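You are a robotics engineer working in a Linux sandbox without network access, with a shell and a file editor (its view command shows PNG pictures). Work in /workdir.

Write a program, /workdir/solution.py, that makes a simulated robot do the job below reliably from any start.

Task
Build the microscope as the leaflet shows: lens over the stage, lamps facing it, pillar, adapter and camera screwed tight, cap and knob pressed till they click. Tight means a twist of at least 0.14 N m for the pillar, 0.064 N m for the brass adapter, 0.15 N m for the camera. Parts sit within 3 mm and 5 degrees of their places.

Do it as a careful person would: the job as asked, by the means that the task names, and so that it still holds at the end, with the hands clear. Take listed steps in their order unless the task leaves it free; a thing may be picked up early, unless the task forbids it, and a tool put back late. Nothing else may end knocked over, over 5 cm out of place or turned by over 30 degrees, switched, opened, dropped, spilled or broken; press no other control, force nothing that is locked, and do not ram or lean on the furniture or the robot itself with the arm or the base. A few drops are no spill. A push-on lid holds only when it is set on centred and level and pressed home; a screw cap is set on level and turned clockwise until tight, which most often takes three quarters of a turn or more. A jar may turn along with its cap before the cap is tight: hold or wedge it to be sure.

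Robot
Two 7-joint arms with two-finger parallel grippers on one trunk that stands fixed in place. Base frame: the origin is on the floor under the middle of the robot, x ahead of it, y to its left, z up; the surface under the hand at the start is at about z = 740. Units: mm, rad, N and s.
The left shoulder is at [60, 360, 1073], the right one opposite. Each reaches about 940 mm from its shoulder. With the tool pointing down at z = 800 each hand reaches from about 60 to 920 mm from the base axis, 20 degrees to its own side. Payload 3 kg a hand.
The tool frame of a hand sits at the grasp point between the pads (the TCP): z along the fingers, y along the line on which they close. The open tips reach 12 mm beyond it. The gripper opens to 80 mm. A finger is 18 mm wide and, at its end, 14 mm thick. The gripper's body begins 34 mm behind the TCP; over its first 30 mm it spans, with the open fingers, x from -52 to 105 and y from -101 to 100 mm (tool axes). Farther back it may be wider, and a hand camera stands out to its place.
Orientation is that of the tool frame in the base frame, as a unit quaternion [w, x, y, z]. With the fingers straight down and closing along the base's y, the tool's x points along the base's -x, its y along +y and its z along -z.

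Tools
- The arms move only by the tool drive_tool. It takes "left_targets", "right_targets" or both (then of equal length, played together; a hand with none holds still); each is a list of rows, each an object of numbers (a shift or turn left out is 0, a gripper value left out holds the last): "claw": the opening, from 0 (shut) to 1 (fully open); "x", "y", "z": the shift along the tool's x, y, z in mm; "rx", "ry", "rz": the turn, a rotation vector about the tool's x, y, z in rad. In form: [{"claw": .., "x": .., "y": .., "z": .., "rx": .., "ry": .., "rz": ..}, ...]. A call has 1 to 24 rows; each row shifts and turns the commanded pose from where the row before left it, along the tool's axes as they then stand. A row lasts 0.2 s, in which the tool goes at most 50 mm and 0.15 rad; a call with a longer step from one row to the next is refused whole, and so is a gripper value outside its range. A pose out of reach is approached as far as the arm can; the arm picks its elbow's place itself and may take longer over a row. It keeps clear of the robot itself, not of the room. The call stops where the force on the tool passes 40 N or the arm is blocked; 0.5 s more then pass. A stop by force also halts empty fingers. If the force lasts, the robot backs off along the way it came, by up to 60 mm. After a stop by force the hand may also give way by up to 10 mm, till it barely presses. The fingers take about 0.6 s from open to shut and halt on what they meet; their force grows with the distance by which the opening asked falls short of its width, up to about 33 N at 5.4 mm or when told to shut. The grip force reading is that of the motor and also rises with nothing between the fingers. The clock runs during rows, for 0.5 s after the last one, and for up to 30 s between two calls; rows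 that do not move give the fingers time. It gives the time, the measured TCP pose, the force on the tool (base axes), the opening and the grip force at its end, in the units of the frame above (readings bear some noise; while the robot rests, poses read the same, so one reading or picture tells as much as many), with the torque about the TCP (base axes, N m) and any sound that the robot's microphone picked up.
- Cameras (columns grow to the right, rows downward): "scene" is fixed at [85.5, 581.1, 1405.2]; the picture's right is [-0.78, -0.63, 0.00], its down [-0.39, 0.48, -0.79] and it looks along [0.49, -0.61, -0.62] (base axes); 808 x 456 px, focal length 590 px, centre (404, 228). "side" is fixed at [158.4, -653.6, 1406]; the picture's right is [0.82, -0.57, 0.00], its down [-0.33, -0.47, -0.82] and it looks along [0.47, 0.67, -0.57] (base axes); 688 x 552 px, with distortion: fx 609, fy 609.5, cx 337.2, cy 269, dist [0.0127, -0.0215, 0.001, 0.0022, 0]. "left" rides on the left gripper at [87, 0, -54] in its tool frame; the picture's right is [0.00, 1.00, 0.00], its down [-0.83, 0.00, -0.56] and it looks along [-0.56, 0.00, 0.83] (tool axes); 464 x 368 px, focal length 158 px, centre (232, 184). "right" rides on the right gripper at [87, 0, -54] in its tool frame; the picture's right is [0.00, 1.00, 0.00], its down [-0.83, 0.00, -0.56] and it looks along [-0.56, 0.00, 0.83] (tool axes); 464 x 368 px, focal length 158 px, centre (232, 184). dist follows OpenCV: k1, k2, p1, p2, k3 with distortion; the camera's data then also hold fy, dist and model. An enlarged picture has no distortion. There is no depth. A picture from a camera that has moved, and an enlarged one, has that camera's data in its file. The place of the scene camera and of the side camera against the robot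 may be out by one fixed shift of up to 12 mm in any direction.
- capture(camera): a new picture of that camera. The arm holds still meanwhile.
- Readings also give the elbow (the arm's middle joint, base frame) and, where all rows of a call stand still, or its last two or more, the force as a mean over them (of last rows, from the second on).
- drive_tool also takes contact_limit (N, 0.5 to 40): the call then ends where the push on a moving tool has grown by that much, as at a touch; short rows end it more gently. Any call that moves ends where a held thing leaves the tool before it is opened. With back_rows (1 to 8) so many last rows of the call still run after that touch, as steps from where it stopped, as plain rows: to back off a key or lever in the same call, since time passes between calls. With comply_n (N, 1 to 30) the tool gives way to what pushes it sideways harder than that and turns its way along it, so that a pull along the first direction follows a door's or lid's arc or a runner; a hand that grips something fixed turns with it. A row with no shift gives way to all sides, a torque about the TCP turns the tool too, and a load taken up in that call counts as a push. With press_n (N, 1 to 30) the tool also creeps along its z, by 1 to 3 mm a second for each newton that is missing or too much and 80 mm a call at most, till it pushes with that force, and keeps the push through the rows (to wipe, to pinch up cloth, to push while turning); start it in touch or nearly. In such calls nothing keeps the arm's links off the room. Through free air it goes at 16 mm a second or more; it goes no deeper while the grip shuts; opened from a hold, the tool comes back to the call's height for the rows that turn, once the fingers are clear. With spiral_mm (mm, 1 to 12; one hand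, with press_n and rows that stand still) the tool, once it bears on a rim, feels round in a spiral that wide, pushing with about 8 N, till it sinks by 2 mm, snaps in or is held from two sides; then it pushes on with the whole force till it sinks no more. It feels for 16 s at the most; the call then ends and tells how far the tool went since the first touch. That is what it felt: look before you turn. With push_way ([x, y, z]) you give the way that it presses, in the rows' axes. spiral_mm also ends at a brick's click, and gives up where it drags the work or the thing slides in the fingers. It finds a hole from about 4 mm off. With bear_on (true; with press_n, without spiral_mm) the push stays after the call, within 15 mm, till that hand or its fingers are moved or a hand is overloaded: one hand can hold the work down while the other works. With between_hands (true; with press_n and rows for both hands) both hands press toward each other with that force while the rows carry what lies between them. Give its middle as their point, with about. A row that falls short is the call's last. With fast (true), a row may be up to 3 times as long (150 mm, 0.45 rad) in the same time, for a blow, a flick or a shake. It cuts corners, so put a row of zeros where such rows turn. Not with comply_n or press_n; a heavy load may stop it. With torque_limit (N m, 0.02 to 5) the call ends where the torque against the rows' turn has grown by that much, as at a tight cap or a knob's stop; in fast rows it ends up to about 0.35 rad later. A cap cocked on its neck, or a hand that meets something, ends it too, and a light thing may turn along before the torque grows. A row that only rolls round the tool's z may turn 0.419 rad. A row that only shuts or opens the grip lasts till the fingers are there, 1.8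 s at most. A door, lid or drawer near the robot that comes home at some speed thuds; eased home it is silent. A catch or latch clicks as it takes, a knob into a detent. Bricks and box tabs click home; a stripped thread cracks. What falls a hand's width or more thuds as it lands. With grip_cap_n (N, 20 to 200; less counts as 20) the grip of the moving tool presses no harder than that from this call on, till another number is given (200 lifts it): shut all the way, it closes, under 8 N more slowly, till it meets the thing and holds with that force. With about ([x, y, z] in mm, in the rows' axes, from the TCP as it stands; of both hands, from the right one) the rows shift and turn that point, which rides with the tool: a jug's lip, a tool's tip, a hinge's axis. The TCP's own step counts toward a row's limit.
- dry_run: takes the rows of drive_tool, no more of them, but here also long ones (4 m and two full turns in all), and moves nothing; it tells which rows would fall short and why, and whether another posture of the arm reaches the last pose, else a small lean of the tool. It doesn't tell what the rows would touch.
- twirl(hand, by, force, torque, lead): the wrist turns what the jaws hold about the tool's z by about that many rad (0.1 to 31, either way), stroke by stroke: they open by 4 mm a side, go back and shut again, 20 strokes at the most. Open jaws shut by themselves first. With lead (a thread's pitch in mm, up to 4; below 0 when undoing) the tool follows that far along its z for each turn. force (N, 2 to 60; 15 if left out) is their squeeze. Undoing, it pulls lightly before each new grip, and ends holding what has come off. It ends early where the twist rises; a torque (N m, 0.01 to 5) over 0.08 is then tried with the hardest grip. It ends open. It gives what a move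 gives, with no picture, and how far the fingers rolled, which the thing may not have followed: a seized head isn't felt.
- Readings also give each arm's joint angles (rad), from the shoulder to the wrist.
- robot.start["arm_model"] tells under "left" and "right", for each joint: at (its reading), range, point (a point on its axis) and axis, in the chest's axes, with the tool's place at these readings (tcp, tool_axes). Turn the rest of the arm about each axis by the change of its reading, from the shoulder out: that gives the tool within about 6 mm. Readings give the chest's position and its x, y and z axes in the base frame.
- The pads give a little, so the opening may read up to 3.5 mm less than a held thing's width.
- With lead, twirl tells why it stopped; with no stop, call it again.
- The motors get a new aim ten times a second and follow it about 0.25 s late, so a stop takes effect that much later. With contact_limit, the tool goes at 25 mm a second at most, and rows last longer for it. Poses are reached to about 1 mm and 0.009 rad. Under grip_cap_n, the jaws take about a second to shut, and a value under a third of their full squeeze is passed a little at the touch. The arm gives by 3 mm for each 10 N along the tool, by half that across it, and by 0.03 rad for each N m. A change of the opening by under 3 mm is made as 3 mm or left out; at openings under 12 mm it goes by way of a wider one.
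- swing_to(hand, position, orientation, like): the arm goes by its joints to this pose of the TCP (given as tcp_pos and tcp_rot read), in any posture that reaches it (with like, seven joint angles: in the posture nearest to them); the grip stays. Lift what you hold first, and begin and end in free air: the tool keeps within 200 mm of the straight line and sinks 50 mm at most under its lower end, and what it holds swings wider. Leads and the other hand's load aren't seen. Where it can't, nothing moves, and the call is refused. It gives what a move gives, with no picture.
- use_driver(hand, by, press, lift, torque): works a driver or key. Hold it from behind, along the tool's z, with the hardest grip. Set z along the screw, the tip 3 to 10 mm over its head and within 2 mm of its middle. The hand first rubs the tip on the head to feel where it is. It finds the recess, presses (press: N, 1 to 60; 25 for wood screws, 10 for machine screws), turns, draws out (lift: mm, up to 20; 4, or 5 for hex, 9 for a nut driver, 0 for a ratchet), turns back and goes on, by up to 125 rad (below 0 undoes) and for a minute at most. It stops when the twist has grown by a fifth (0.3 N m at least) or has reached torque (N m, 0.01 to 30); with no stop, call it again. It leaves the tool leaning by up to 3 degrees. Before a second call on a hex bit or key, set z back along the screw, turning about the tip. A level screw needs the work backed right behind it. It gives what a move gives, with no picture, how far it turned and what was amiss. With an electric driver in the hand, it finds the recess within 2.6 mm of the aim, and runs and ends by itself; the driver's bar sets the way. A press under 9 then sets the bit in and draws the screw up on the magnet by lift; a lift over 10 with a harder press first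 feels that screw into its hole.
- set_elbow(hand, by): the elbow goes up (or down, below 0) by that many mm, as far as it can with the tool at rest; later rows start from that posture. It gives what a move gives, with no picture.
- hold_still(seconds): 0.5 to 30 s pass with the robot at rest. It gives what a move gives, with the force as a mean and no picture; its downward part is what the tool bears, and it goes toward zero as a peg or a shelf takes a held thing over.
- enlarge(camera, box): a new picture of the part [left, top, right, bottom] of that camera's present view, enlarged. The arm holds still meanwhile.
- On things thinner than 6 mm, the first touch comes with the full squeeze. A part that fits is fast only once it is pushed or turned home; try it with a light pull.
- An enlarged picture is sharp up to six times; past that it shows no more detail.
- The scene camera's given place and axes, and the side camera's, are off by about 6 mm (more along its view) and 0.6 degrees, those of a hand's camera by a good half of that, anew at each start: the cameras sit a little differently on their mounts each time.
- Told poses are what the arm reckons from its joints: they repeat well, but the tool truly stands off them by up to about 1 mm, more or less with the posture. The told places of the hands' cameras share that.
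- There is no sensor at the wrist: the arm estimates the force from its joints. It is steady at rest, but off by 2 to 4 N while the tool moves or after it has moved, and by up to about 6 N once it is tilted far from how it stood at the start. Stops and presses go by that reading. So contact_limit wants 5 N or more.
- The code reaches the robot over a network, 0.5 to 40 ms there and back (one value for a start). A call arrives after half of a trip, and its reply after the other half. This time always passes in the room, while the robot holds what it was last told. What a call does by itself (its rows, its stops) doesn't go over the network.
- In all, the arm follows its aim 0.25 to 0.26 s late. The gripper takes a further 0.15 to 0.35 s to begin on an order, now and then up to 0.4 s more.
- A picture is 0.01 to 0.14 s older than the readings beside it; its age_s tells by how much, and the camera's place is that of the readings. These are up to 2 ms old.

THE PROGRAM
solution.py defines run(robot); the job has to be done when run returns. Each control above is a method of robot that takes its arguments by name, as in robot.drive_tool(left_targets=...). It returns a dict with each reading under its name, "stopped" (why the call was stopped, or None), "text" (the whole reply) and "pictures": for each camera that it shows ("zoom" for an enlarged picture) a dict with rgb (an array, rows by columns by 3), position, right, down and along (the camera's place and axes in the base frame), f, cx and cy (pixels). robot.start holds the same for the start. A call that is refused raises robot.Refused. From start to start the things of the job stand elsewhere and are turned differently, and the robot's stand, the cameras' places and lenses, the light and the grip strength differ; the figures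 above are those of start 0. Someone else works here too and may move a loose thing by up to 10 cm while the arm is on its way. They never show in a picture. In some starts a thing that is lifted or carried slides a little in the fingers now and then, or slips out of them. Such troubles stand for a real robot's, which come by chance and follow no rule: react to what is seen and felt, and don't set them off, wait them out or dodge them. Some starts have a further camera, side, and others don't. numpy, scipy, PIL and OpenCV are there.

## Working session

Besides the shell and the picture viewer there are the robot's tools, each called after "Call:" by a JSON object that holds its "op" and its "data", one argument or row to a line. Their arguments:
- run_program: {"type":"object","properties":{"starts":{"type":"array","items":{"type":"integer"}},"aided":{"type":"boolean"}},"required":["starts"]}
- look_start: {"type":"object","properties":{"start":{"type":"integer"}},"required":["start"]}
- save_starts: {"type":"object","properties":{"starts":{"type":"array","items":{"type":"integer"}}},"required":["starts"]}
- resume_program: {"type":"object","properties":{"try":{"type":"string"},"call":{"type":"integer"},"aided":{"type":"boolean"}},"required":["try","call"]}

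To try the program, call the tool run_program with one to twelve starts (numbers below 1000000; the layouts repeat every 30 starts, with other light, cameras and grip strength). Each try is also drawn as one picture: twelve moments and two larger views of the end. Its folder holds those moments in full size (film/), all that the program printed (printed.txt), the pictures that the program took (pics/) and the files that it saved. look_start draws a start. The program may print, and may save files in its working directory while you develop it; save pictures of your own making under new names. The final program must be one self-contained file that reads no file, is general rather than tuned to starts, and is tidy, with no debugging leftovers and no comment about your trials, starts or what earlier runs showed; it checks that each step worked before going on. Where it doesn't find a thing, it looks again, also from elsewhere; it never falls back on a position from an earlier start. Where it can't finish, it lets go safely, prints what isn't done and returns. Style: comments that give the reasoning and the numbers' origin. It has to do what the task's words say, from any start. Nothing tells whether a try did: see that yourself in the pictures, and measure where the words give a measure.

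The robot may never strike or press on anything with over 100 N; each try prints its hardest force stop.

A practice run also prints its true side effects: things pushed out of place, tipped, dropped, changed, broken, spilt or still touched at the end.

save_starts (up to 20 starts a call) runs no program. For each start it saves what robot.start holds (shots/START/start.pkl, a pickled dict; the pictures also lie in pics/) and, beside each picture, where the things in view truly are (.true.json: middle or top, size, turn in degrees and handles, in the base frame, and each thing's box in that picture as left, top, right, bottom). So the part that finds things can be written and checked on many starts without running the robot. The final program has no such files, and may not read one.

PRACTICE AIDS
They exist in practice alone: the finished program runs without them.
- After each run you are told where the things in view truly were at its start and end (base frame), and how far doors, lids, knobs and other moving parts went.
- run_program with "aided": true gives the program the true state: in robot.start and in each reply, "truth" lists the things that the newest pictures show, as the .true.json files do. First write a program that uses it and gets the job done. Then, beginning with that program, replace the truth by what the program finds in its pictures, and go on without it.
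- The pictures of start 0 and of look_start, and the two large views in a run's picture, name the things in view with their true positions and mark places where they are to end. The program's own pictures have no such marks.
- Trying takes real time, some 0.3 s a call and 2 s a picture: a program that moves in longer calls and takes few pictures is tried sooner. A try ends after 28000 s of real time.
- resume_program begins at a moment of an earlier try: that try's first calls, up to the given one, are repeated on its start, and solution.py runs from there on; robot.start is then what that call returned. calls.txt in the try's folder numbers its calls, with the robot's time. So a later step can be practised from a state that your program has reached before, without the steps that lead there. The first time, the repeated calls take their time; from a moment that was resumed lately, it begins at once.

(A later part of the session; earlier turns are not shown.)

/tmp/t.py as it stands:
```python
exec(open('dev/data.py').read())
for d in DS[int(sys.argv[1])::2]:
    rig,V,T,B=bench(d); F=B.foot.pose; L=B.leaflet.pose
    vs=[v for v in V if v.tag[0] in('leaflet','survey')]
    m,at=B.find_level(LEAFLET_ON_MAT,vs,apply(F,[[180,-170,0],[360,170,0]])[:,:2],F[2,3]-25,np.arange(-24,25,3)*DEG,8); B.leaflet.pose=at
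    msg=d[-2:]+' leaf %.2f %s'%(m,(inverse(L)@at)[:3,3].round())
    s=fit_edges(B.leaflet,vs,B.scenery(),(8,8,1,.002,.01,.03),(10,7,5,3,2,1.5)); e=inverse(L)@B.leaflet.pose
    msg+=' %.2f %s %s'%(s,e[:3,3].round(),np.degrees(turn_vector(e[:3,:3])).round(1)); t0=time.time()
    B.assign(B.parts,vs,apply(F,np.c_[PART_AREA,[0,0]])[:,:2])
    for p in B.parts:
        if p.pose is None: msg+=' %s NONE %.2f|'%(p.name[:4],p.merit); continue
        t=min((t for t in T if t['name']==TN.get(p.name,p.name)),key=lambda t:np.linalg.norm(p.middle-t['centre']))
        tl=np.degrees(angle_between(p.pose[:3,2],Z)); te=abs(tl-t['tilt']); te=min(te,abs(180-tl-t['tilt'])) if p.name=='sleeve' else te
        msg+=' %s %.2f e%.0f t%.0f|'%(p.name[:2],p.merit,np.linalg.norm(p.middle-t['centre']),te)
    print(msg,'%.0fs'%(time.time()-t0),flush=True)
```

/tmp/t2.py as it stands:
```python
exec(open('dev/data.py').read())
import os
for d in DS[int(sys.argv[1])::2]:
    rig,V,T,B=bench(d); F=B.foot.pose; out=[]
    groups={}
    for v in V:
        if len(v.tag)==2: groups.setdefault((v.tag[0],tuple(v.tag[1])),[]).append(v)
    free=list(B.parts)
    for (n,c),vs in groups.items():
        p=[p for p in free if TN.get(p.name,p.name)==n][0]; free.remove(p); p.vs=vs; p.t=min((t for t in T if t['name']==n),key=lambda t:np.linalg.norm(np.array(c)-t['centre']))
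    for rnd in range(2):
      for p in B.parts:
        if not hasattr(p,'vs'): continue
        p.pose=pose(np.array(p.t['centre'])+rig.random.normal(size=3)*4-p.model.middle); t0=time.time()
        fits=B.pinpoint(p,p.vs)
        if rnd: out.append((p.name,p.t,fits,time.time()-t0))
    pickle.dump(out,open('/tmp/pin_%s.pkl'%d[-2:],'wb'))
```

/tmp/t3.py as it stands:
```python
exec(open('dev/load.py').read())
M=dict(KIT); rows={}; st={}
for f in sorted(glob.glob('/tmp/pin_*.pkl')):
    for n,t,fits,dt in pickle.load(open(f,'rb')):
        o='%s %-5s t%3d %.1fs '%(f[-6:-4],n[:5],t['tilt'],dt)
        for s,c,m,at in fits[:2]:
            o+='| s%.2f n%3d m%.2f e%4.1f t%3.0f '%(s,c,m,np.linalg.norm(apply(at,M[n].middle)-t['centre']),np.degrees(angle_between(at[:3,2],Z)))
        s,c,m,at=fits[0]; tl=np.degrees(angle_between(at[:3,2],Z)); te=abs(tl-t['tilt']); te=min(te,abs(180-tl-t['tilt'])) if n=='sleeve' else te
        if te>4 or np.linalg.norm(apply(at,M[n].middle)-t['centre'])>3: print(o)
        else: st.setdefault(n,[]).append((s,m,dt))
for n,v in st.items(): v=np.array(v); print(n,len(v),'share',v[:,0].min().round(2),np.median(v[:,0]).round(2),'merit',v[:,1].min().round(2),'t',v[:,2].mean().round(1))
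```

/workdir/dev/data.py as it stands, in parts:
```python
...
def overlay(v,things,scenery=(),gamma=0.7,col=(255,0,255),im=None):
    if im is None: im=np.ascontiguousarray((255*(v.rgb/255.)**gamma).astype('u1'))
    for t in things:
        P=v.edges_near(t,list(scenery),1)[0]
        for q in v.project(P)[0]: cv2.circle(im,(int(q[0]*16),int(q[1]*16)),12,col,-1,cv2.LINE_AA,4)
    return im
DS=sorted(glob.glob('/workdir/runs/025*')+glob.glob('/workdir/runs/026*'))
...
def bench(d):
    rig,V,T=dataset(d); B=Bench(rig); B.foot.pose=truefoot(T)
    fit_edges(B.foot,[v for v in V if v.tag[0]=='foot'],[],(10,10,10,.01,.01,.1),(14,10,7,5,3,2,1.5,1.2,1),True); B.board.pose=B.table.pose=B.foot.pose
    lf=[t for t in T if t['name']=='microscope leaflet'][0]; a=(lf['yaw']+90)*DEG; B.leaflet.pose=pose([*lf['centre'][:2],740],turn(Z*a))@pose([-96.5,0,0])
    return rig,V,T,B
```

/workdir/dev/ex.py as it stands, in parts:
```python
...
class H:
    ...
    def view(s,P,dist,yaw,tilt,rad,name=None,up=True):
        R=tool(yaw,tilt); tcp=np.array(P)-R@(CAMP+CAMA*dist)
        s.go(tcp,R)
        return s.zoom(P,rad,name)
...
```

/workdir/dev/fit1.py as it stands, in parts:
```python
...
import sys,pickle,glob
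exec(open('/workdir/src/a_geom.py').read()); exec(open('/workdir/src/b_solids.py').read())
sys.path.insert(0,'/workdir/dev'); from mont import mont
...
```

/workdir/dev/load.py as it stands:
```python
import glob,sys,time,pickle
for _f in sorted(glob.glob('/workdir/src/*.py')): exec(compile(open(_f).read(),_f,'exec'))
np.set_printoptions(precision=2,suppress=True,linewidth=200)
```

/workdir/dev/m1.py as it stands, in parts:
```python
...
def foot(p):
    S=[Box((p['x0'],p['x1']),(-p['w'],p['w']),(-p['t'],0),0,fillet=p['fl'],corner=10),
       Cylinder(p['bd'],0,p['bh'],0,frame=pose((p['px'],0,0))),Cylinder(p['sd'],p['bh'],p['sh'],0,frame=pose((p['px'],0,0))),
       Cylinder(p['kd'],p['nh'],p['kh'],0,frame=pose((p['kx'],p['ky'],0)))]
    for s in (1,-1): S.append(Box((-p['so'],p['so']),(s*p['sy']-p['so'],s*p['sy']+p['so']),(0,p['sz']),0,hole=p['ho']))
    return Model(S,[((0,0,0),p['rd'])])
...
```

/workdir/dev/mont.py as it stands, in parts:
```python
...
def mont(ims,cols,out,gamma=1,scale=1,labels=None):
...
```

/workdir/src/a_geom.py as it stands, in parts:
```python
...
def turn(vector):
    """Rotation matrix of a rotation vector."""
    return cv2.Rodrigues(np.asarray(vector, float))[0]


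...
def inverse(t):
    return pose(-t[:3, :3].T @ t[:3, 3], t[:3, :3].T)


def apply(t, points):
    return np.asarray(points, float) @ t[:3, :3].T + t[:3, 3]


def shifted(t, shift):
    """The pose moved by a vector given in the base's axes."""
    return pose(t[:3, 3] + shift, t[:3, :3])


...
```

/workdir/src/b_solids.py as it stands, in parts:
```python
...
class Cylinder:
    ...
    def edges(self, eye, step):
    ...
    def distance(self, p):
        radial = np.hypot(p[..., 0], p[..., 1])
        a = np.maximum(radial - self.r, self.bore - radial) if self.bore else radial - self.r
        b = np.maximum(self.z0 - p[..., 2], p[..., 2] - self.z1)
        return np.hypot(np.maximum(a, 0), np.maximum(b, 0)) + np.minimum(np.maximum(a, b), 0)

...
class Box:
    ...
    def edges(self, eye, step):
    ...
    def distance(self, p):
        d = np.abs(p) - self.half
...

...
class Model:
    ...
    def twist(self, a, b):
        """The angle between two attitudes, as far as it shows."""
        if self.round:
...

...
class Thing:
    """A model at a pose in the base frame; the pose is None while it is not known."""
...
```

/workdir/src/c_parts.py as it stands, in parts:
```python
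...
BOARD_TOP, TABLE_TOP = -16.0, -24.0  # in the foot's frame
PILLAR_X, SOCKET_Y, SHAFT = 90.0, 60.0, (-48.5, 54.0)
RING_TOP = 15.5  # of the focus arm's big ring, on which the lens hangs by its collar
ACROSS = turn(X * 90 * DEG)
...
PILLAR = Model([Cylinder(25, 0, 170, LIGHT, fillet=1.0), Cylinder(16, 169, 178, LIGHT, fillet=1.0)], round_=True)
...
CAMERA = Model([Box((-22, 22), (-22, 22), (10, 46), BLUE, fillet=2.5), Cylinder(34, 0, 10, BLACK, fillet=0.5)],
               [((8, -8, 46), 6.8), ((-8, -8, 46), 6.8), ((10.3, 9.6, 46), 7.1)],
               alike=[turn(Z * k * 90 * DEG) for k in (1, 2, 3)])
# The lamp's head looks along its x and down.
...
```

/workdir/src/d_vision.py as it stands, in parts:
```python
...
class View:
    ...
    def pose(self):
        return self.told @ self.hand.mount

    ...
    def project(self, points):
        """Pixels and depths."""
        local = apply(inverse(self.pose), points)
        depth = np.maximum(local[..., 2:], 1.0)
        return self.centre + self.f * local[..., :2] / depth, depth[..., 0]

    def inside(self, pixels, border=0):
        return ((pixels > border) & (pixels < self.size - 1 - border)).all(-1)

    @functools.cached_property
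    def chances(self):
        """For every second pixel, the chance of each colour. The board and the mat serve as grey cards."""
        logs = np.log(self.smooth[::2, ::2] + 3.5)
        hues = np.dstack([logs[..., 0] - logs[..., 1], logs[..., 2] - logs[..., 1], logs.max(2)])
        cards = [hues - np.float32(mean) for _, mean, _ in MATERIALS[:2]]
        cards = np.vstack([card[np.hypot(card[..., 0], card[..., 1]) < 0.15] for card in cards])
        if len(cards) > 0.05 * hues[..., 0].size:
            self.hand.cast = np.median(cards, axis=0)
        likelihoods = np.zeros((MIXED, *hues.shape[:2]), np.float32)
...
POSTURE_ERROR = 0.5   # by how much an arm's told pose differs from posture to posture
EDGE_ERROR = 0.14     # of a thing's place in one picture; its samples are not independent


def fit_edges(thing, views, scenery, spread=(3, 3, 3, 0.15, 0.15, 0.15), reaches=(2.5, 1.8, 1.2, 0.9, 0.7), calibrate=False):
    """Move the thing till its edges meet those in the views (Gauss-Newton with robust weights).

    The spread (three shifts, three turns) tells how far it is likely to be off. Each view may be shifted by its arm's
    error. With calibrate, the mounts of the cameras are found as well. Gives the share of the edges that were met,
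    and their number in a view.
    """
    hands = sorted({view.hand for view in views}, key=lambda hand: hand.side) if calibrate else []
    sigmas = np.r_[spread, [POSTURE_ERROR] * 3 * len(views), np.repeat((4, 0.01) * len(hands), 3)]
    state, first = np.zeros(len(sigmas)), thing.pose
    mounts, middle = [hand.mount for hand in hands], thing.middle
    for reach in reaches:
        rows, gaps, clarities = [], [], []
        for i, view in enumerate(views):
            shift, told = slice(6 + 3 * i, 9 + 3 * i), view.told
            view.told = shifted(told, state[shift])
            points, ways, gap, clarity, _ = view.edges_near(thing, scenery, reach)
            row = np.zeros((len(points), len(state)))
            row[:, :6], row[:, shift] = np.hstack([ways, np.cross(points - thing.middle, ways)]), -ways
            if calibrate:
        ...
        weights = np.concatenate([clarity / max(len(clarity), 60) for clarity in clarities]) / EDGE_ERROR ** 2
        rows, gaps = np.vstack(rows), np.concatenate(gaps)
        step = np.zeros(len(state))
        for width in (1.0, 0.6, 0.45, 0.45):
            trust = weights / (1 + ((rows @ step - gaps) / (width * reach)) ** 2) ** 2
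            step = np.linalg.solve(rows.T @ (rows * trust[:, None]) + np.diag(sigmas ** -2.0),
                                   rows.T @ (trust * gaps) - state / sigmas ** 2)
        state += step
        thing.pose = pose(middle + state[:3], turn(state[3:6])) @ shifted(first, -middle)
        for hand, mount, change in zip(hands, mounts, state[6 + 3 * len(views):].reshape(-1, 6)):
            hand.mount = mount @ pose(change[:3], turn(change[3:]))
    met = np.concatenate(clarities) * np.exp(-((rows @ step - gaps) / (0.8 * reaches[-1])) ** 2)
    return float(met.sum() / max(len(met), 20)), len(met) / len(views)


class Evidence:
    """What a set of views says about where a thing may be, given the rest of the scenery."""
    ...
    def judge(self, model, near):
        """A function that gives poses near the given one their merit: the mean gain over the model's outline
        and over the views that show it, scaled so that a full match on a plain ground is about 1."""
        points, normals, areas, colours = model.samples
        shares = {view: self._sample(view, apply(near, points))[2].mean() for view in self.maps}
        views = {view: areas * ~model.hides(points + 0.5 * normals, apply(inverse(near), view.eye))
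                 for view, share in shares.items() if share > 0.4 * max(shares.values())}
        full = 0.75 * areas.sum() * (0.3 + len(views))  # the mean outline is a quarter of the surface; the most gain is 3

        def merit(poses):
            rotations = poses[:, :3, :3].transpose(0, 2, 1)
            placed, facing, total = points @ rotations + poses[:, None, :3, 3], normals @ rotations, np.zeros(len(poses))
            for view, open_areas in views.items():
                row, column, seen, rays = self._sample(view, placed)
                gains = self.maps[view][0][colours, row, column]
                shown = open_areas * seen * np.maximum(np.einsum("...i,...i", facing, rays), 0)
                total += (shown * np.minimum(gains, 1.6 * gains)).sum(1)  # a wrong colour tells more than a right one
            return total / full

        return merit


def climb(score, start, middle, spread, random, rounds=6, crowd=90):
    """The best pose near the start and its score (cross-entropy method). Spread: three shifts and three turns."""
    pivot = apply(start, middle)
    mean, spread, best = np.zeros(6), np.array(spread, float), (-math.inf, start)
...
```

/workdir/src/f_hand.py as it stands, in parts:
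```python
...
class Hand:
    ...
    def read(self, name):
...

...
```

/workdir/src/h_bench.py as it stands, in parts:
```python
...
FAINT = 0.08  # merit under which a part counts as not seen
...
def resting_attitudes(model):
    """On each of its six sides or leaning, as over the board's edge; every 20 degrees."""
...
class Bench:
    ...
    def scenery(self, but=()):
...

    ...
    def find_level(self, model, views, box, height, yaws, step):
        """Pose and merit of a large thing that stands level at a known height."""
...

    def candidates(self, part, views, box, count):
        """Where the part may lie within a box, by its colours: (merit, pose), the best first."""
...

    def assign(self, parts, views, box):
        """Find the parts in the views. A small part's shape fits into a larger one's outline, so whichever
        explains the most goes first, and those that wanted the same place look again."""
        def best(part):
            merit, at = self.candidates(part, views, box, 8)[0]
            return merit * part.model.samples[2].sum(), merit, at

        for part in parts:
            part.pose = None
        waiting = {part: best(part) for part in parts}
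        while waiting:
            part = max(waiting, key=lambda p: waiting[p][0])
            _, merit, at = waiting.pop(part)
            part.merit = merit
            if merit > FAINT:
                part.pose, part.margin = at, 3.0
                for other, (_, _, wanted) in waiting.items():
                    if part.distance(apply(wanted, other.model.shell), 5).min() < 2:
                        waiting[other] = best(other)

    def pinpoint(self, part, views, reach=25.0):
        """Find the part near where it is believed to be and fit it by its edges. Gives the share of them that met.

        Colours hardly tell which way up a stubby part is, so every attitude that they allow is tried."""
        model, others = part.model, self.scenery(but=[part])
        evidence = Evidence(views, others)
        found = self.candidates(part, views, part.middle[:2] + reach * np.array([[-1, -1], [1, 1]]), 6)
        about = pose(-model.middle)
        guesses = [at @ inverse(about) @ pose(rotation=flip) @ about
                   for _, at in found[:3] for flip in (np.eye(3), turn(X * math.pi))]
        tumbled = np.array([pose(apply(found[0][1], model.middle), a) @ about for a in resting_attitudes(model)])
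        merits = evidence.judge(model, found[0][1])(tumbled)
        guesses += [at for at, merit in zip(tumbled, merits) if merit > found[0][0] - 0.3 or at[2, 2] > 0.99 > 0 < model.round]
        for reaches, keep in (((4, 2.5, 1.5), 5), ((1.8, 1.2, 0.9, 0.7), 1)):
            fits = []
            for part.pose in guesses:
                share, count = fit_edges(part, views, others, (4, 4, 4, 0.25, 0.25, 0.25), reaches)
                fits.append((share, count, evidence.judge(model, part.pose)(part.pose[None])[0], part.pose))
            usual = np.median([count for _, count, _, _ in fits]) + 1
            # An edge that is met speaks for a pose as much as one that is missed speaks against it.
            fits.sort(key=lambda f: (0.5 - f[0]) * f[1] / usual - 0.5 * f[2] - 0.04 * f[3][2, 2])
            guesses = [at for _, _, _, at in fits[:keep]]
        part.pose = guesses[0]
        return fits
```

View /workdir/pics/a.png

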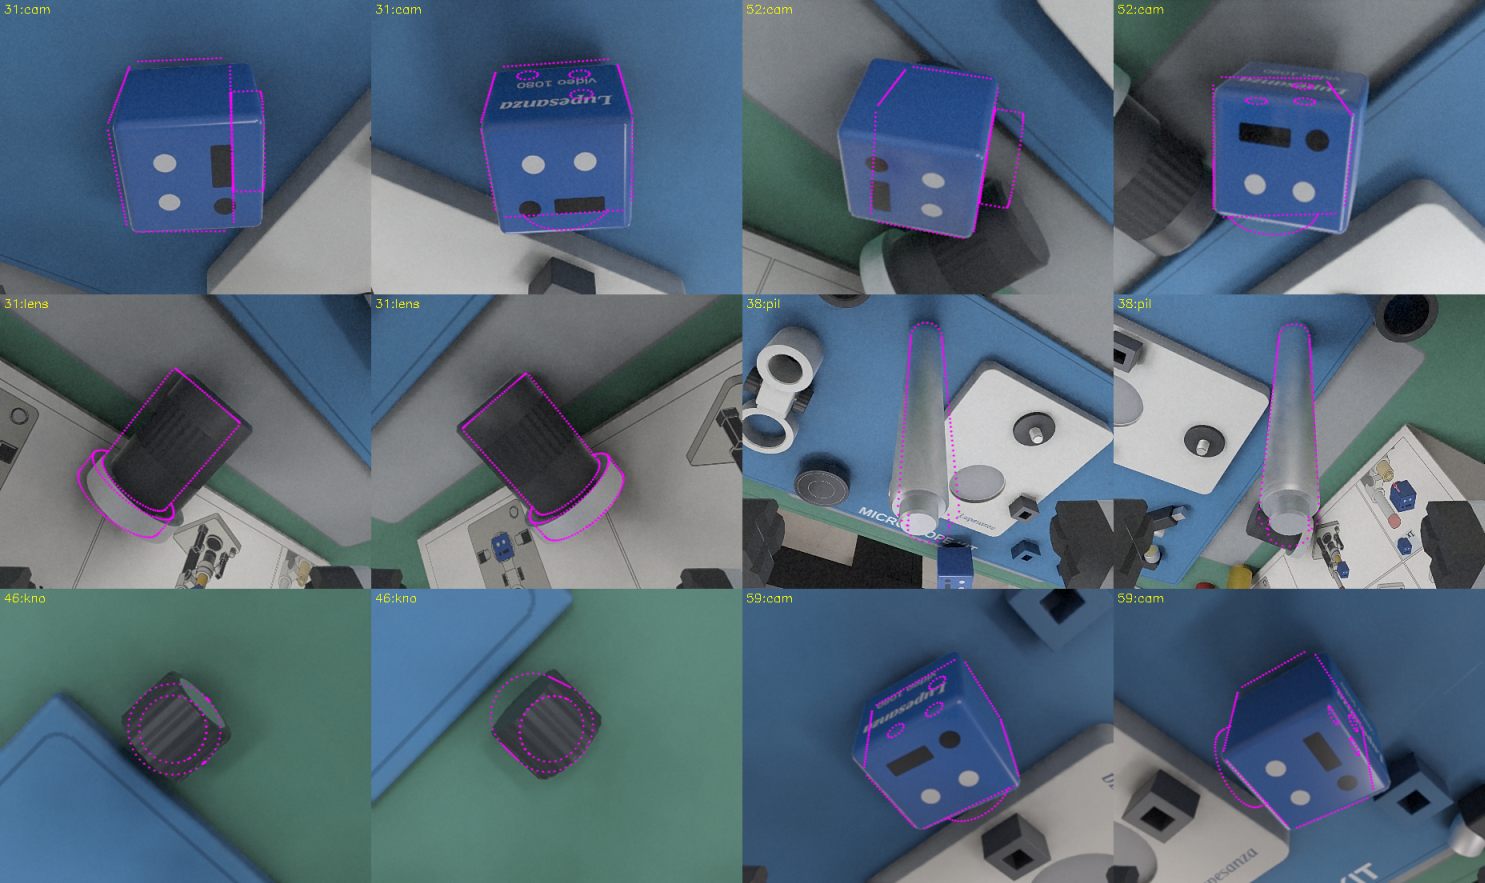

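```bash
cd /workdir && python3 - <<'E'
s=open('src/h_bench.py').read()
i=s.index('    def pinpoint')
s=s[:i]+'''    def pinpoint(self, part, views, reach=25.0):
        """Find the part near where it is believed to be and fit it by its edges. Gives the share of them that met.

        Colours hardly tell which way up a stubby part is, so every attitude that they allow is tried; and as
        edges hold on to whatever lies nearest, the best fits are shaken and fitted again."""
        model, others = part.model, self.scenery(but=[part])
        found = self.candidates(part, views, part.middle[:2] + reach * np.array([[-1, -1], [1, 1]]), 6)
        judge = Evidence(views, others).judge(model, found[0][1])
        guesses = [model.changed(at, flip) for _, at in found[:3] for flip in (np.zeros(6), np.r_[0, 0, 0, math.pi * at[:3, 0]])]
        tumbled = np.array([pose(apply(found[0][1], model.middle) - a @ model.middle, a) for a in resting_attitudes(model)])
        guesses += list(tumbled[judge(tumbled) > found[0][0] - 0.3 - 0.2 * (tumbled[:, 2, 2] > 0.99)])
        shake = np.repeat([3, min(0.2, 5 / model.radius)], 3)
        for reaches, keep, shakes in (((5, 3, 1.8), 5, 3), ((4, 2.5, 1.5), 2, 5), ((4, 2.5, 1.5), 3, 0), (FINE, 1, 0)):
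            fits = []
            for part.pose in guesses:
                share, count = fit_edges(part, views, others, (4, 4, 4, 0.25, 0.25, 0.25), reaches)
                fits.append((share, count, judge(part.pose[None])[0], part.pose))
            usual = np.median([count for _, count, _, _ in fits]) + 1
            # An edge that is met speaks for a pose as much as one that is missed speaks against it.
            fits.sort(key=lambda f: (0.5 - f[0]) * f[1] / usual - 0.5 * f[2] - 0.04 * f[3][2, 2])
            best = []
            for _, _, _, at in fits:
                if len(best) < keep and not any(model.alike_poses(at, other) for other in best):
                    best.append(at)
            guesses = best + [model.changed(at, shake * self.rig.random.normal(size=6)) for at in best * shakes]
        part.pose = guesses[0]
        return fits
'''
open('src/h_bench.py','w').write(s)
def sub(f,a,b):
    s=open(f).read(); assert s.count(a)==1,(f,a,s.count(a)); open(f,'w').write(s.replace(a,b))
sub('src/b_solids.py','''    @functools.cached_property
    def samples''','''    def alike_poses(self, a, b, shift=2.0, angle=0.1):
        return (np.linalg.norm(apply(a, self.middle) - apply(b, self.middle)) < shift
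                and self.twist(a[:3, :3], b[:3, :3]) < angle)

    def changed(self, at, change):
        """The pose after three shifts and three turns about the middle, in the base's axes."""
        middle = apply(at, self.middle)
        return pose(middle + change[:3], turn(change[3:6])) @ shifted(at, -middle)

    @functools.cached_property
    def samples''')
sub('src/c_parts.py','''               [((8, -8, 46), 6.8), ((-8, -8, 46), 6.8), ((10.3, 9.6, 46), 7.1)],
''','')
sub('src/d_vision.py','''        thing.pose = pose(middle + state[:3], turn(state[3:6])) @ shifted(first, -middle)
''','''        thing.pose = thing.model.changed(first, state)
''')
sub('src/d_vision.py','''    mounts, middle = [hand.mount for hand in hands], thing.middle
''','''    mounts = [hand.mount for hand in hands]
''')
sub('src/d_vision.py','''reaches=(2.5, 1.8, 1.2, 0.9, 0.7), calibrate''','''reaches=(2.5, *FINE), calibrate''')
sub('src/d_vision.py','''its samples are not independent
''','''its samples are not independent
FINE = (1.8, 1.2, 0.9, 0.7)  # how far edges are sought in the last rounds of a fit
''')
E
(OMP_NUM_THREADS=1 python3 /tmp/t2.py 0 & OMP_NUM_THREADS=1 python3 /tmp/t2.py 1; wait) 2>&1 | tail; python3 /tmp/t3.py
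```

```text
31 disc  t  0 1.1s | s0.92 n135 m1.17 e 1.5 t180 | s0.90 n299 m-0.01 e 1.7 t  2 
37 cap   t  0 1.1s | s0.67 n107 m0.96 e 1.1 t179 | s0.54 n 94 m0.88 e 1.0 t126 
37 focus t  0 3.8s | s0.28 n161 m0.08 e75.1 t 98 | s0.23 n140 m0.09 e77.6 t101 
38 disc  t  0 1.3s | s0.93 n135 m1.17 e 0.9 t180 | s0.75 n135 m1.13 e 2.0 t168 
39 focus t  0 5.3s | s0.28 n113 m-0.05 e86.5 t  7 | s0.27 n114 m-0.06 e87.7 t  6 
46 knob  t 90 1.8s | s0.40 n119 m0.71 e 3.3 t 11 | s0.40 n119 m0.63 e 1.5 t  5 
54 knob  t 90 2.0s | s0.56 n119 m0.53 e 1.0 t 20 | s0.53 n120 m0.55 e 0.7 t 15 
56 knob  t 90 1.7s | s0.55 n121 m0.50 e 2.7 t 83 | s0.47 n120 m0.48 e 2.9 t 79 
57 cap   t  0 1.2s | s0.70 n115 m0.98 e 0.9 t179 | s0.58 n107 m0.89 e 0.9 t128 
59 cap   t 28 1.0s | s0.68 n112 m0.81 e 0.9 t152 | s0.60 n 96 m0.76 e 2.1 t156 
camera 12 share 0.68 0.82 merit 0.2 t 2.5
cap 9 share 0.97 0.98 merit 0.9 t 1.7
adapter 12 share 0.79 0.84 merit 0.48 t 2.3
focus arm 10 share 0.66 0.73 merit 0.04 t 2.1
pillar 12 share 0.75 0.83 merit -0.02 t 2.2
lens 12 share 0.61 0.77 merit 0.21 t 2.6
sleeve 12 share 0.61 0.75 merit 0.18 t 1.6
lamp 24 share 0.69 0.76 merit 0.4 t 1.6
knob 9 share 0.88 0.9 merit 0.42 t 2.1
disc 10 share 0.88 0.92 merit -0.01 t 1.3
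```

```bash
cd /workdir && python3 - <<'E'
def sub(f,a,b):
    s=open(f).read(); assert s.count(a)==1,(f,a,s.count(a)); open(f,'w').write(s.replace(a,b))
f='src/h_bench.py'
sub(f,'''        judge = Evidence(views, others).judge(model, found[0][1])
        guesses = [model.changed(at, flip) for _, at in found[:3] for flip in (np.zeros(6), np.r_[0, 0, 0, math.pi * at[:3, 0]])]
        tumbled = np.array([pose(apply(found[0][1], model.middle) - a @ model.middle, a) for a in resting_attitudes(model)])
        guesses += list(tumbled[judge(tumbled) > found[0][0] - 0.3 - 0.2 * (tumbled[:, 2, 2] > 0.99)])
''','''        evidence, (top, place) = Evidence(views, others), found[0]
        guesses = [model.changed(at, np.r_[0, 0, 0, flip * at[:3, 0]]) for _, at in found[:3] for flip in (0, math.pi)]
        tumbled = [pose(apply(place, model.middle) - a @ model.middle, a) for a in resting_attitudes(model)]
        guesses += [at for at in tumbled if evidence.merit(model, at) > top - (0.5 if at[2, 2] > 0.99 else 0.3)]
''')
sub(f,'judge(part.pose[None])[0], part.pose','evidence.merit(model, part.pose), part.pose')
sub('src/d_vision.py','''        return merit

''','''        return merit

    def merit(self, model, at):
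        return float(self.judge(model, at)(at[None])[0])

''')
E
(OMP_NUM_THREADS=1 python3 /tmp/t2.py 0 & OMP_NUM_THREADS=1 python3 /tmp/t2.py 1; wait) 2>&1 | tail; python3 /tmp/t3.py
```

```text
37 focus t  0 2.9s | s0.28 n123 m0.11 e75.8 t102 | s0.22 n128 m0.05 e71.2 t 98 
39 focus t  0 5.6s | s0.26 n109 m-0.03 e80.4 t 95 | s0.26 n119 m-0.02 e77.5 t 96 
camera 12 share 0.68 0.82 merit 0.24 t 3.1
cap 12 share 0.97 0.98 merit 0.81 t 2.4
adapter 12 share 0.79 0.85 merit 0.47 t 3.3
focus arm 10 share 0.66 0.73 merit 0.63 t 2.3
pillar 12 share 0.76 0.83 merit -0.0 t 1.6
disc 12 share 0.89 0.93 merit 0.76 t 2.3
lens 12 share 0.61 0.77 merit 0.22 t 2.8
sleeve 12 share 0.62 0.75 merit 0.14 t 1.7
lamp 24 share 0.69 0.76 merit 0.4 t 1.7
knob 12 share 0.8 0.89 merit 0.29 t 2.6
```

```bash
cd /workdir && python3 - <<'E'
def sub(f,a,b):
    s=open(f).read(); assert s.count(a)==1,(f,a,s.count(a)); open(f,'w').write(s.replace(a,b))
f='src/h_bench.py'
s=open(f).read(); i=s.index('    def assign'); j=s.index('    def pinpoint')
s=s[:i]+'''    def assign(self, parts, views, box):
        """Find the parts in views from afar. A small part's shape fits into a larger one's outline, so whichever
        explains the most goes first, and those that wanted the same place look again."""
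        def best(part):
            others, fits = self.scenery(but=[part]), []
            evidence, guesses = Evidence(views, others), [at for _, at in self.candidates(part, views, box, 8)]
            if part.model is PILLAR:  # standing, it mirrors the board and has no colour to be found by
                guesses.append(self.board.pose @ pose(PILLAR_PEG))
            for part.pose in guesses:
                showing = [view for view in views if view.inside(view.project(part.middle)[0])] or views[:1]
                share, _ = fit_edges(part, showing, others, (4, 4, 3, 0.15, 0.15, 0.15), (5, 3, 2, 1.5))
                fits.append((evidence.merit(part.model, part.pose) + share - 0.5, part.pose))
            part.pose = None
            return max(fits, key=lambda fit: fit[0])

        for part in parts:
            part.pose = None
        waiting = {part: best(part) for part in parts}
        while waiting:
            part = max(waiting, key=lambda p: waiting[p][0] * p.model.radius)
            merit, at = waiting.pop(part)
            part.merit = merit
            if merit > FAINT:
                part.pose, part.margin = at, 3.0
                for other, (_, wanted) in waiting.items():
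                    if part.distance(apply(wanted, other.model.shell), 5).min() < 2:
                        waiting[other] = best(other)

'''+s[j:]
open(f,'w').write(s)
sub('src/c_parts.py','''RING_TOP = 15.5''','''PILLAR_PEG = (113.0, 130.0, BOARD_TOP)  # where the board has a peg to stand the pillar on
RING_TOP = 15.5''')
E
(OMP_NUM_THREADS=1 python3 /tmp/t.py 0 & OMP_NUM_THREADS=1 python3 /tmp/t.py 1; wait) 2>&1 | tail -14
```

```text
Traceback (most recent call last):
  File "/tmp/t.py", line 8, in <module>
    msg+=' %.2f %s %s'%(s,e[:3,3].round(),np.degrees(turn_vector(e[:3,:3])).round(1)); t0=time.time()
         ~~~~~~~~~~~~~^~~~~~~~~~~~~~~~~~~~~~~~~~~~~~~~~~~~~~~~~~~~~~~~~~~~~~~~~~~~~~~
TypeError: must be real number, not tuple
Traceback (most recent call last):
  File "/tmp/t.py", line 8, in <module>
    msg+=' %.2f %s %s'%(s,e[:3,3].round(),np.degrees(turn_vector(e[:3,:3])).round(1)); t0=time.time()
         ~~~~~~~~~~~~~^~~~~~~~~~~~~~~~~~~~~~~~~~~~~~~~~~~~~~~~~~~~~~~~~~~~~~~~~~~~~~~
TypeError: must be real number, not tuple
```

```bash
cd /workdir && sed -i 's/    s=fit_edges(B.leaflet/    s,_=fit_edges(B.leaflet/' /tmp/t.py && (OMP_NUM_THREADS=1 python3 /tmp/t.py 0 & OMP_NUM_THREADS=1 python3 /tmp/t.py 1; wait) 2>&1 | tail -14
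```

```text
38 leaf 0.11 [ 1.  2. -0.] 0.72 [ 1. -0.  1.] [0.  0.2 0.5] ca 0.60 e1 t1| ca 1.30 e1 t2| ad 0.68 e1 t9| fo 1.23 e1 t0| pi 0.37 e1 t0| di 1.43 e1 t178| le 0.39 e3 t0| sl 0.77 e0 t1| la 1.06 e1 t0| la 1.00 e1 t0| kn 1.24 e1 t0| 19s
37 leaf 0.06 [ 6.  1. -1.] 0.77 [ 0. -0. -1.] [-0.   0.1  0.4] ca 0.58 e2 t0| ca 1.45 e1 t3| ad 0.81 e1 t3| fo 1.13 e1 t0| pi 0.34 e1 t0| di 1.44 e1 t179| le 0.29 e2 t3| sl 0.60 e2 t2| la 1.01 e1 t1| la 1.05 e1 t1| kn 1.02 e1 t1| 22s
34 leaf 0.32 [-0.  5.  1.] 0.80 [-1.  3.  0.] [ 0.1  0.3 -0.3] ca 0.70 e2 t1| ca 1.52 e2 t2| ad 1.00 e2 t0| fo 1.21 e1 t0| pi 0.39 e2 t0| di 1.54 e2 t179| le 0.61 e2 t1| sl 0.72 e2 t1| la 0.43 e27 t61| la 1.08 e2 t0| kn 0.82 e550 t84| 25s
31 leaf 0.31 [-0.  0.  0.] 0.80 [-2.  0.  1.] [0.1 0.2 0.1] ca 1.00 e2 t1| ca 1.39 e2 t36| ad 1.09 e1 t1| fo 1.04 e3 t0| pi 0.48 e2 t0| di 1.51 e2 t4| le 0.52 e2 t1| sl 0.65 e2 t0| la 0.88 e2 t1| la 0.98 e2 t0| kn 1.26 e2 t0| 23s
44 leaf 0.34 [2. 3. 2.] 0.87 [-1.  0.  3.] [-0.   0.   0.4] ca 0.89 e1 t0| ca 1.28 e2 t1| ad 1.02 e1 t0| fo 1.13 e2 t0| pi 0.46 e2 t0| di 1.53 e3 t4| le 0.53 e2 t1| sl 0.88 e1 t1| la 1.12 e1 t1| la 1.21 e1 t1| kn 0.60 e2 t83| 25s
39 leaf 0.01 [9. 1. 6.] 0.49 [ 6. -1.  2.] [-0.1 -0.4  1.7] ca 0.86 e0 t1| ca 1.47 e1 t1| ad 0.98 e2 t1| fo 1.01 e1 t0| pi 0.48 e1 t0| di 1.53 e1 t179| le 0.69 e1 t0| sl 0.84 e1 t1| la 1.00 e1 t0| la 0.92 e1 t0| kn 0.84 e3 t26| 25s
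52 leaf 0.24 [6. 2. 0.] 0.74 [ 0. -0.  1.] [ 0.1  0.2 -0.1] ca 0.52 e2 t1| ca 1.41 e1 t1| ad 1.10 e1 t1| fo 0.94 e1 t0| pi 0.48 e1 t0| di 1.54 e1 t179| le 0.59 e2 t1| sl 0.78 e2 t1| la 1.17 e1 t0| la 0.75 e1 t1| kn 1.24 e1 t0| 29s
46 leaf 0.36 [-2.  1. -1.] 0.84 [ 0. -2.  1.] [-0.1  0.1  0.5] ca 0.87 e1 t1| ca 1.38 e1 t3| ad 1.00 e2 t3| fo 1.11 e1 t0| pi 0.50 e1 t0| di 1.50 e2 t4| le 0.82 e1 t0| sl 0.82 e2 t1| la 0.72 e2 t0| la 0.98 e1 t0| kn 1.07 e2 t1| 30s
54 leaf 0.29 [3. 4. 0.] 0.75 [1. 1. 1.] [0.  0.1 0.5] ca 0.53 e1 t3| ca 1.42 e2 t52| ad 1.08 e1 t1| fo 1.18 e1 t0| pi 0.44 e1 t0| di 1.57 e1 t179| le 0.76 e1 t1| sl 0.68 e1 t1| la 1.06 e1 t0| la 1.16 e1 t0| kn 1.00 e1 t1| 26s
56 leaf 0.35 [-1.  0. -0.] 0.80 [ 1. -1.  1.] [0.  0.1 0.4] ca 0.60 e1 t0| ca 1.47 e1 t1| ad 1.07 e1 t1| fo 1.11 e1 t0| pi 0.40 e1 t0| di 1.56 e2 t179| le 0.57 e1 t1| sl 0.76 e2 t0| la 1.21 e2 t1| la 0.99 e1 t0| kn 0.83 e1 t6| 29s
57 leaf 0.39 [-0.  3. -1.] 0.92 [ 0. -0.  1.] [ 0.   0.1 -0.2] ca 0.91 e1 t0| ca 1.49 e0 t2| ad 1.04 e1 t0| fo 1.19 e1 t0| pi 0.48 e1 t0| di 1.55 e0 t179| le 0.67 e1 t1| sl 0.64 e1 t1| la 0.95 e1 t1| la 0.60 e1 t0| kn 1.34 e1 t1| 28s
59 leaf 0.25 [9. 4. 1.] 0.67 [11.  0. -2.] [ 0.1 -1.9  0.5] ca 0.83 e1 t1| ca 1.50 e1 t1| ad 1.07 e1 t0| fo 1.12 e1 t0| pi 0.43 e1 t0| di 1.57 e0 t179| le 0.36 e1 t0| sl 0.66 e1 t1| la 1.10 e1 t0| la 0.73 e0 t1| kn 0.51 e3 t84| 31s
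```

```bash
cd /workdir && cat > /tmp/t5.py <<'E'
exec(open('dev/data.py').read())
ims=[]
for s in ('59','39'):
    d=[d for d in DS if d.endswith(s)][0]
    rig,V,T,B=bench(d); F=B.foot.pose; L=B.leaflet.pose
    vs=[v for v in V if v.tag[0] in('leaflet','survey')]
    m,at=B.find_level(LEAFLET_ON_MAT,vs,apply(F,[[180,-170,0],[360,170,0]])[:,:2],F[2,3]-25,np.arange(-24,25,3)*DEG,8); B.leaflet.pose=at
    print(fit_edges(B.leaflet,vs,B.scenery(),(8,8,1,.002,.01,.03),(10,7,5,3,2,1.5)),(inverse(F)@L)[:3,3])
    for v in [v for v in V if v.tag[0]=='leaflet']+[[v for v in V if v.tag[0]=='survey'][3]]:
        im=overlay(v,[B.leaflet]); ims.append(overlay(v,[Thing('',LEAFLET,L)],col=(0,255,255),im=im))
mont(ims,3,'pics/a.png',1,1)
E
OMP_NUM_THREADS=1 python3 /tmp/t5.py
```

```text
(0.6690130612863925, 29.27777777777778) [235.73  28.03 -24.64]
(0.49385378942394764, 31.72222222222222) [190.36 -13.77 -25.03]
```

View /workdir/pics/a.png

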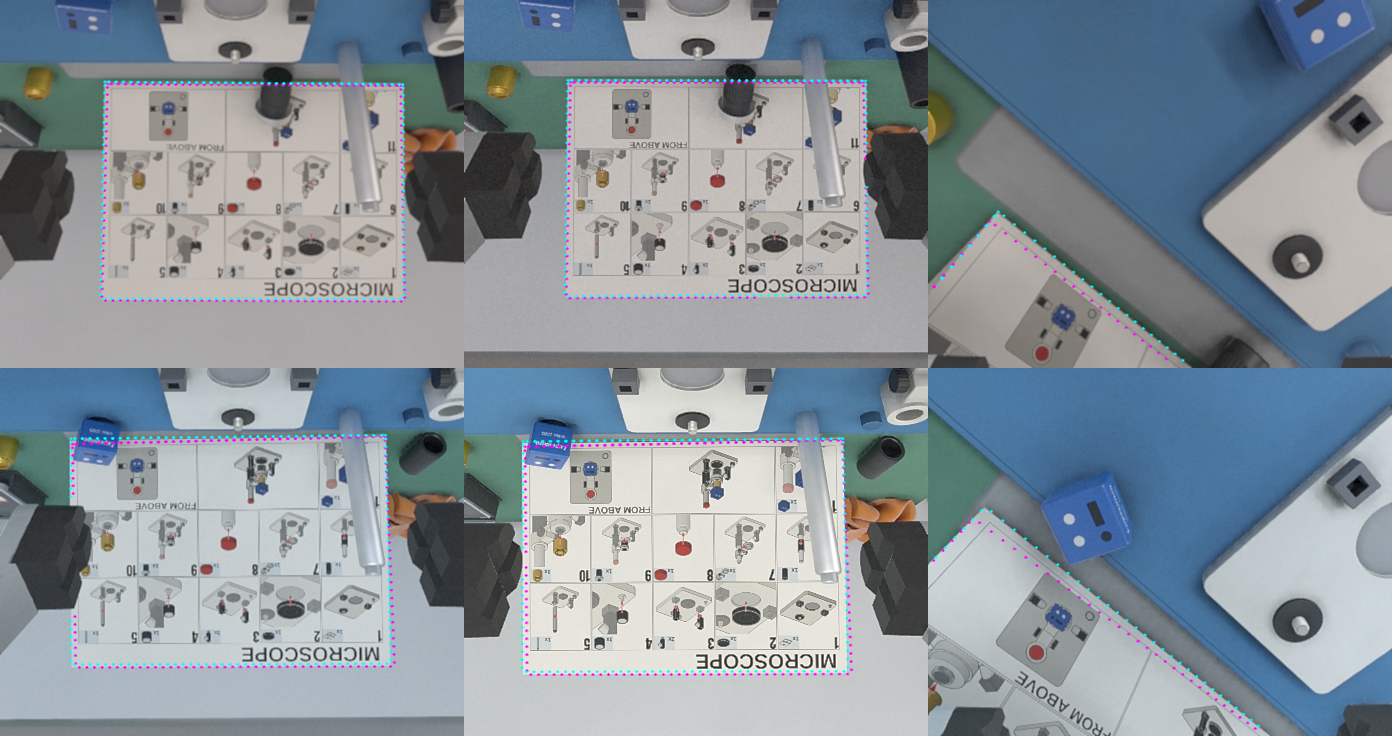

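```bash
cd /workdir && cat dev/ez.py; echo ------; cat runs/023_start5/log.txt | cut -c1-260 | tail -32; echo -----; grep -h "spiral" -A1 runs/016_start5/calls.txt | cut -c1-300 | head -8
```

```text
from ey import *
class A(G):
    """hand with tracked aim"""
    def sync(s): s.ap,s.aR=s.p,s.R
    def to(s,p,R=None,step=45,astep=0.14,extra=0,**k):
        p=np.array(p,float); R=s.aR if R is None else R; p0,R0=s.ap,s.aR
        w=Rot.from_matrix(R0.T@R).as_rotvec()
        n=int(max(1,np.ceil(np.linalg.norm(p-p0)/step),np.ceil(np.linalg.norm(w)/astep))); rows=[]
        for i in range(n):
            d=(R0@rv(w*i/n)).T@(p-p0)/n
            rows.append(dict(x=d[0],y=d[1],z=d[2],rx=w[0]/n,ry=w[1]/n,rz=w[2]/n))
        r=s.drive(rows+[{}]*extra,**k); s.ap,s.aR=p,R
        if r['stopped']: s.sync()
        return r
    def fix(s,p,R=None):
        for k in range(3):
            s.to(p,R); s.rest(); e=np.linalg.norm(s.p-p)
            if e<1.2: break
            s.sync()
def strokes3(h,C,ax,a0,a1,w,n,press,tq,names=(),step=0.2,pitch=0.8):
    Rt=rv(np.cross([0,0,1],ax)); C=np.array(C,float); ax=np.array(ax)
    for k in range(n):
        h.to(C-ax*press*0.3,Rt@tool(a0))
        r=h.say('stroke',h.to(C-ax*(press*0.3+pitch*(a0-a1)/360),Rt@tool(a1),astep=step,torque_limit=tq)); ya=yaw_of(h.R)
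        h.to(C,Rt@tool(ya)); short(h.r,names)
        if r['stopped']: log('   at yaw %.1f'%ya)
        h.claw(w); h.to(C,Rt@tool(a0),astep=0.14); h.claw(0)
        if r['stopped']: return True
def screw(h,C,ax,a0,a1,w,plan,tq,names,pitch=0.8,step=0.25):
    Rt=rv(np.cross([0,0,1],ax)); C=np.array(C,float); ax=np.array(ax); tot=0
    for press in plan:
        r0=h.to(C-ax*press*0.3,Rt@tool(a0)); 
        r=h.to(C-ax*(press*0.3+pitch*(a0-a1)/360),Rt@tool(a1),astep=step,torque_limit=tq); ya=a0+(yaw_of(h.R)-a0+270)%360-270; tot+=a0-ya
        log('press',press,'F0 %.1f F1 %s Tz %.2f %.2f'%(r0[h.side+'_wrist_force'][2],h.F,r0[h.side+'_wrist_torque'][2],r[h.side+'_wrist_torque'][2]),'turn %.0f tot %.0f'%(a0-ya,tot),'STOP' if r['stopped'] else '','heard' in r['text'] and r['text'].split('heard')[1][:20])
        h.to(C-ax*1,Rt@tool(ya)); h.claw(w); short(h.r,names); h.to(C,Rt@tool((a0+ya)/2),astep=0.4*0+0.14); h.to(C,Rt@tool(a0)); h.claw(0)
def load(h,ax,F):
    f0=h.F[2]
    for k in range(4):
        miss=F-(h.F[2]-f0)
        if miss<2.5: break
        h.to(h.ap-ax*miss*0.45,extra=1)
    return h.F[2]-f0
------
dq 1.04 dev 8 sink 0 t 3.9 err 0.5 0.004 then 0.5 0.003 [-0.04 -0.    0.03 -0.    0.01 -0.    0.  ] None 
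dq 2.96 dev 14 sink 0 t 4.7 err 0.3 0.003 then 0.5 0.003 [-0.1   0.    0.09  0.    0.01 -0.01 -0.  ] None 
dq 0.99 dev 10 sink 0 t 2.1 err 0.3 0.005 then 0.2 0.005 [ 0.03 -0.   -0.03 -0.    0.01 -0.01 -0.01] None 
dq 3.63 dev 6 sink 0 t 5.6 err 0.4 0.004 then 0.5 0.006 [-0.08  0.    0.08 -0.    0.   -0.   -0.  ] None 
dq 1.93 dev 77 sink 76 t 3.3 err 0.8 0.004 then 0.6 0.003 [-0.1   0.    0.1  -0.    0.02 -0.   -0.02] None 
dq 1.64 dev 36 sink 0 t 3.0 err 0.7 0.002 then 0.5 0.001 [-0.07 -0.    0.06 -0.    0.02  0.   -0.01] None 
dq 1.64 dev 100 sink 0 t 2.9 err 0.7 0.005 then 0.4 0.004 [ 0.03 -0.01 -0.04  0.    0.01 -0.01 -0.  ] None 
dq 1.74 dev 63 sink 42 t 3.0 err 0.5 0.004 then 0.4 0.004 [ 0. -0. -0. -0. -0. -0.  0.] None 
dq 0.60 dev 8 sink 0 t 1.5 err 0.4 0.005 then 0.3 0.002 [-0.06 -0.    0.07  0.   -0.02 -0.01  0.  ] None 
dq 0.87 dev 30 sink 0 t 2.0 err 0.8 0.004 then 0.2 0.006 [-0.03  0.    0.02 -0.    0.01  0.01 -0.  ] None 
dq 1.47 dev 27 sink 0 t 2.7 err 0.3 0.005 then 0.3 0.004 [ 0.19  0.   -0.19 -0.   -0.01 -0.01  0.01] None 
dq 3.40 dev 10 sink 0 t 5.3 err 0.4 0.003 then 0.4 0.003 [-0.09 -0.01  0.09  0.   -0.01 -0.01  0.01] None 
dq 4.67 dev 111 sink 53 t 7.0 err 0.8 0.006 then 0.3 0.006 [-0.15 -0.    0.15  0.    0.01 -0.02 -0.  ] None 
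dq 2.08 dev 105 sink 16 t 3.5 err 0.4 0.003 then 0.1 0.002 [ 0.02  0.   -0.02 -0.    0.    0.    0.  ] None 
dq 1.83 dev 79 sink 44 t 3.2 err 0.7 0.003 then 0.3 0.003 [-0.03  0.    0.03 -0.    0.01 -0.   -0.01] None 
dq 1.05 dev 24 sink 0 t 2.3 err 0.2 0.003 then 0.3 0.004 [ 0.08  0.   -0.07  0.   -0.    0.    0.  ] None 
dq 0.03 dev 0 sink 0 t 0.9 err 0.3 0.002 then 0.8 0.003 [ 0. -0. -0.  0. -0. -0. -0.] None 
dq 0.04 dev 0 sink 0 t 0.9 err 0.6 0.002 then 0.3 0.001 [-0.01 -0.    0.01 -0.    0.    0.    0.  ] None 
dq 0.08 dev 1 sink 0 t 0.8 err 0.7 0.004 then 0.5 0.004 [-0. -0.  0.  0.  0. -0. -0.] None 
dq 0.12 dev 1 sink 0 t 1.0 err 0.9 0.005 then 0.5 0.003 [-0.05 -0.    0.05 -0.    0.   -0.    0.  ] None 
dq 0.15 dev 1 sink 0 t 1.0 err 0.6 0.004 then 0.6 0.004 [-0.02  0.    0.02 -0.    0.    0.    0.  ] None 
dq 0.16 dev 2 sink 0 t 1.0 err 0.6 0.002 then 0.4 0.002 [-0.04 -0.    0.04 -0.    0.   -0.   -0.01] None 
-----
```

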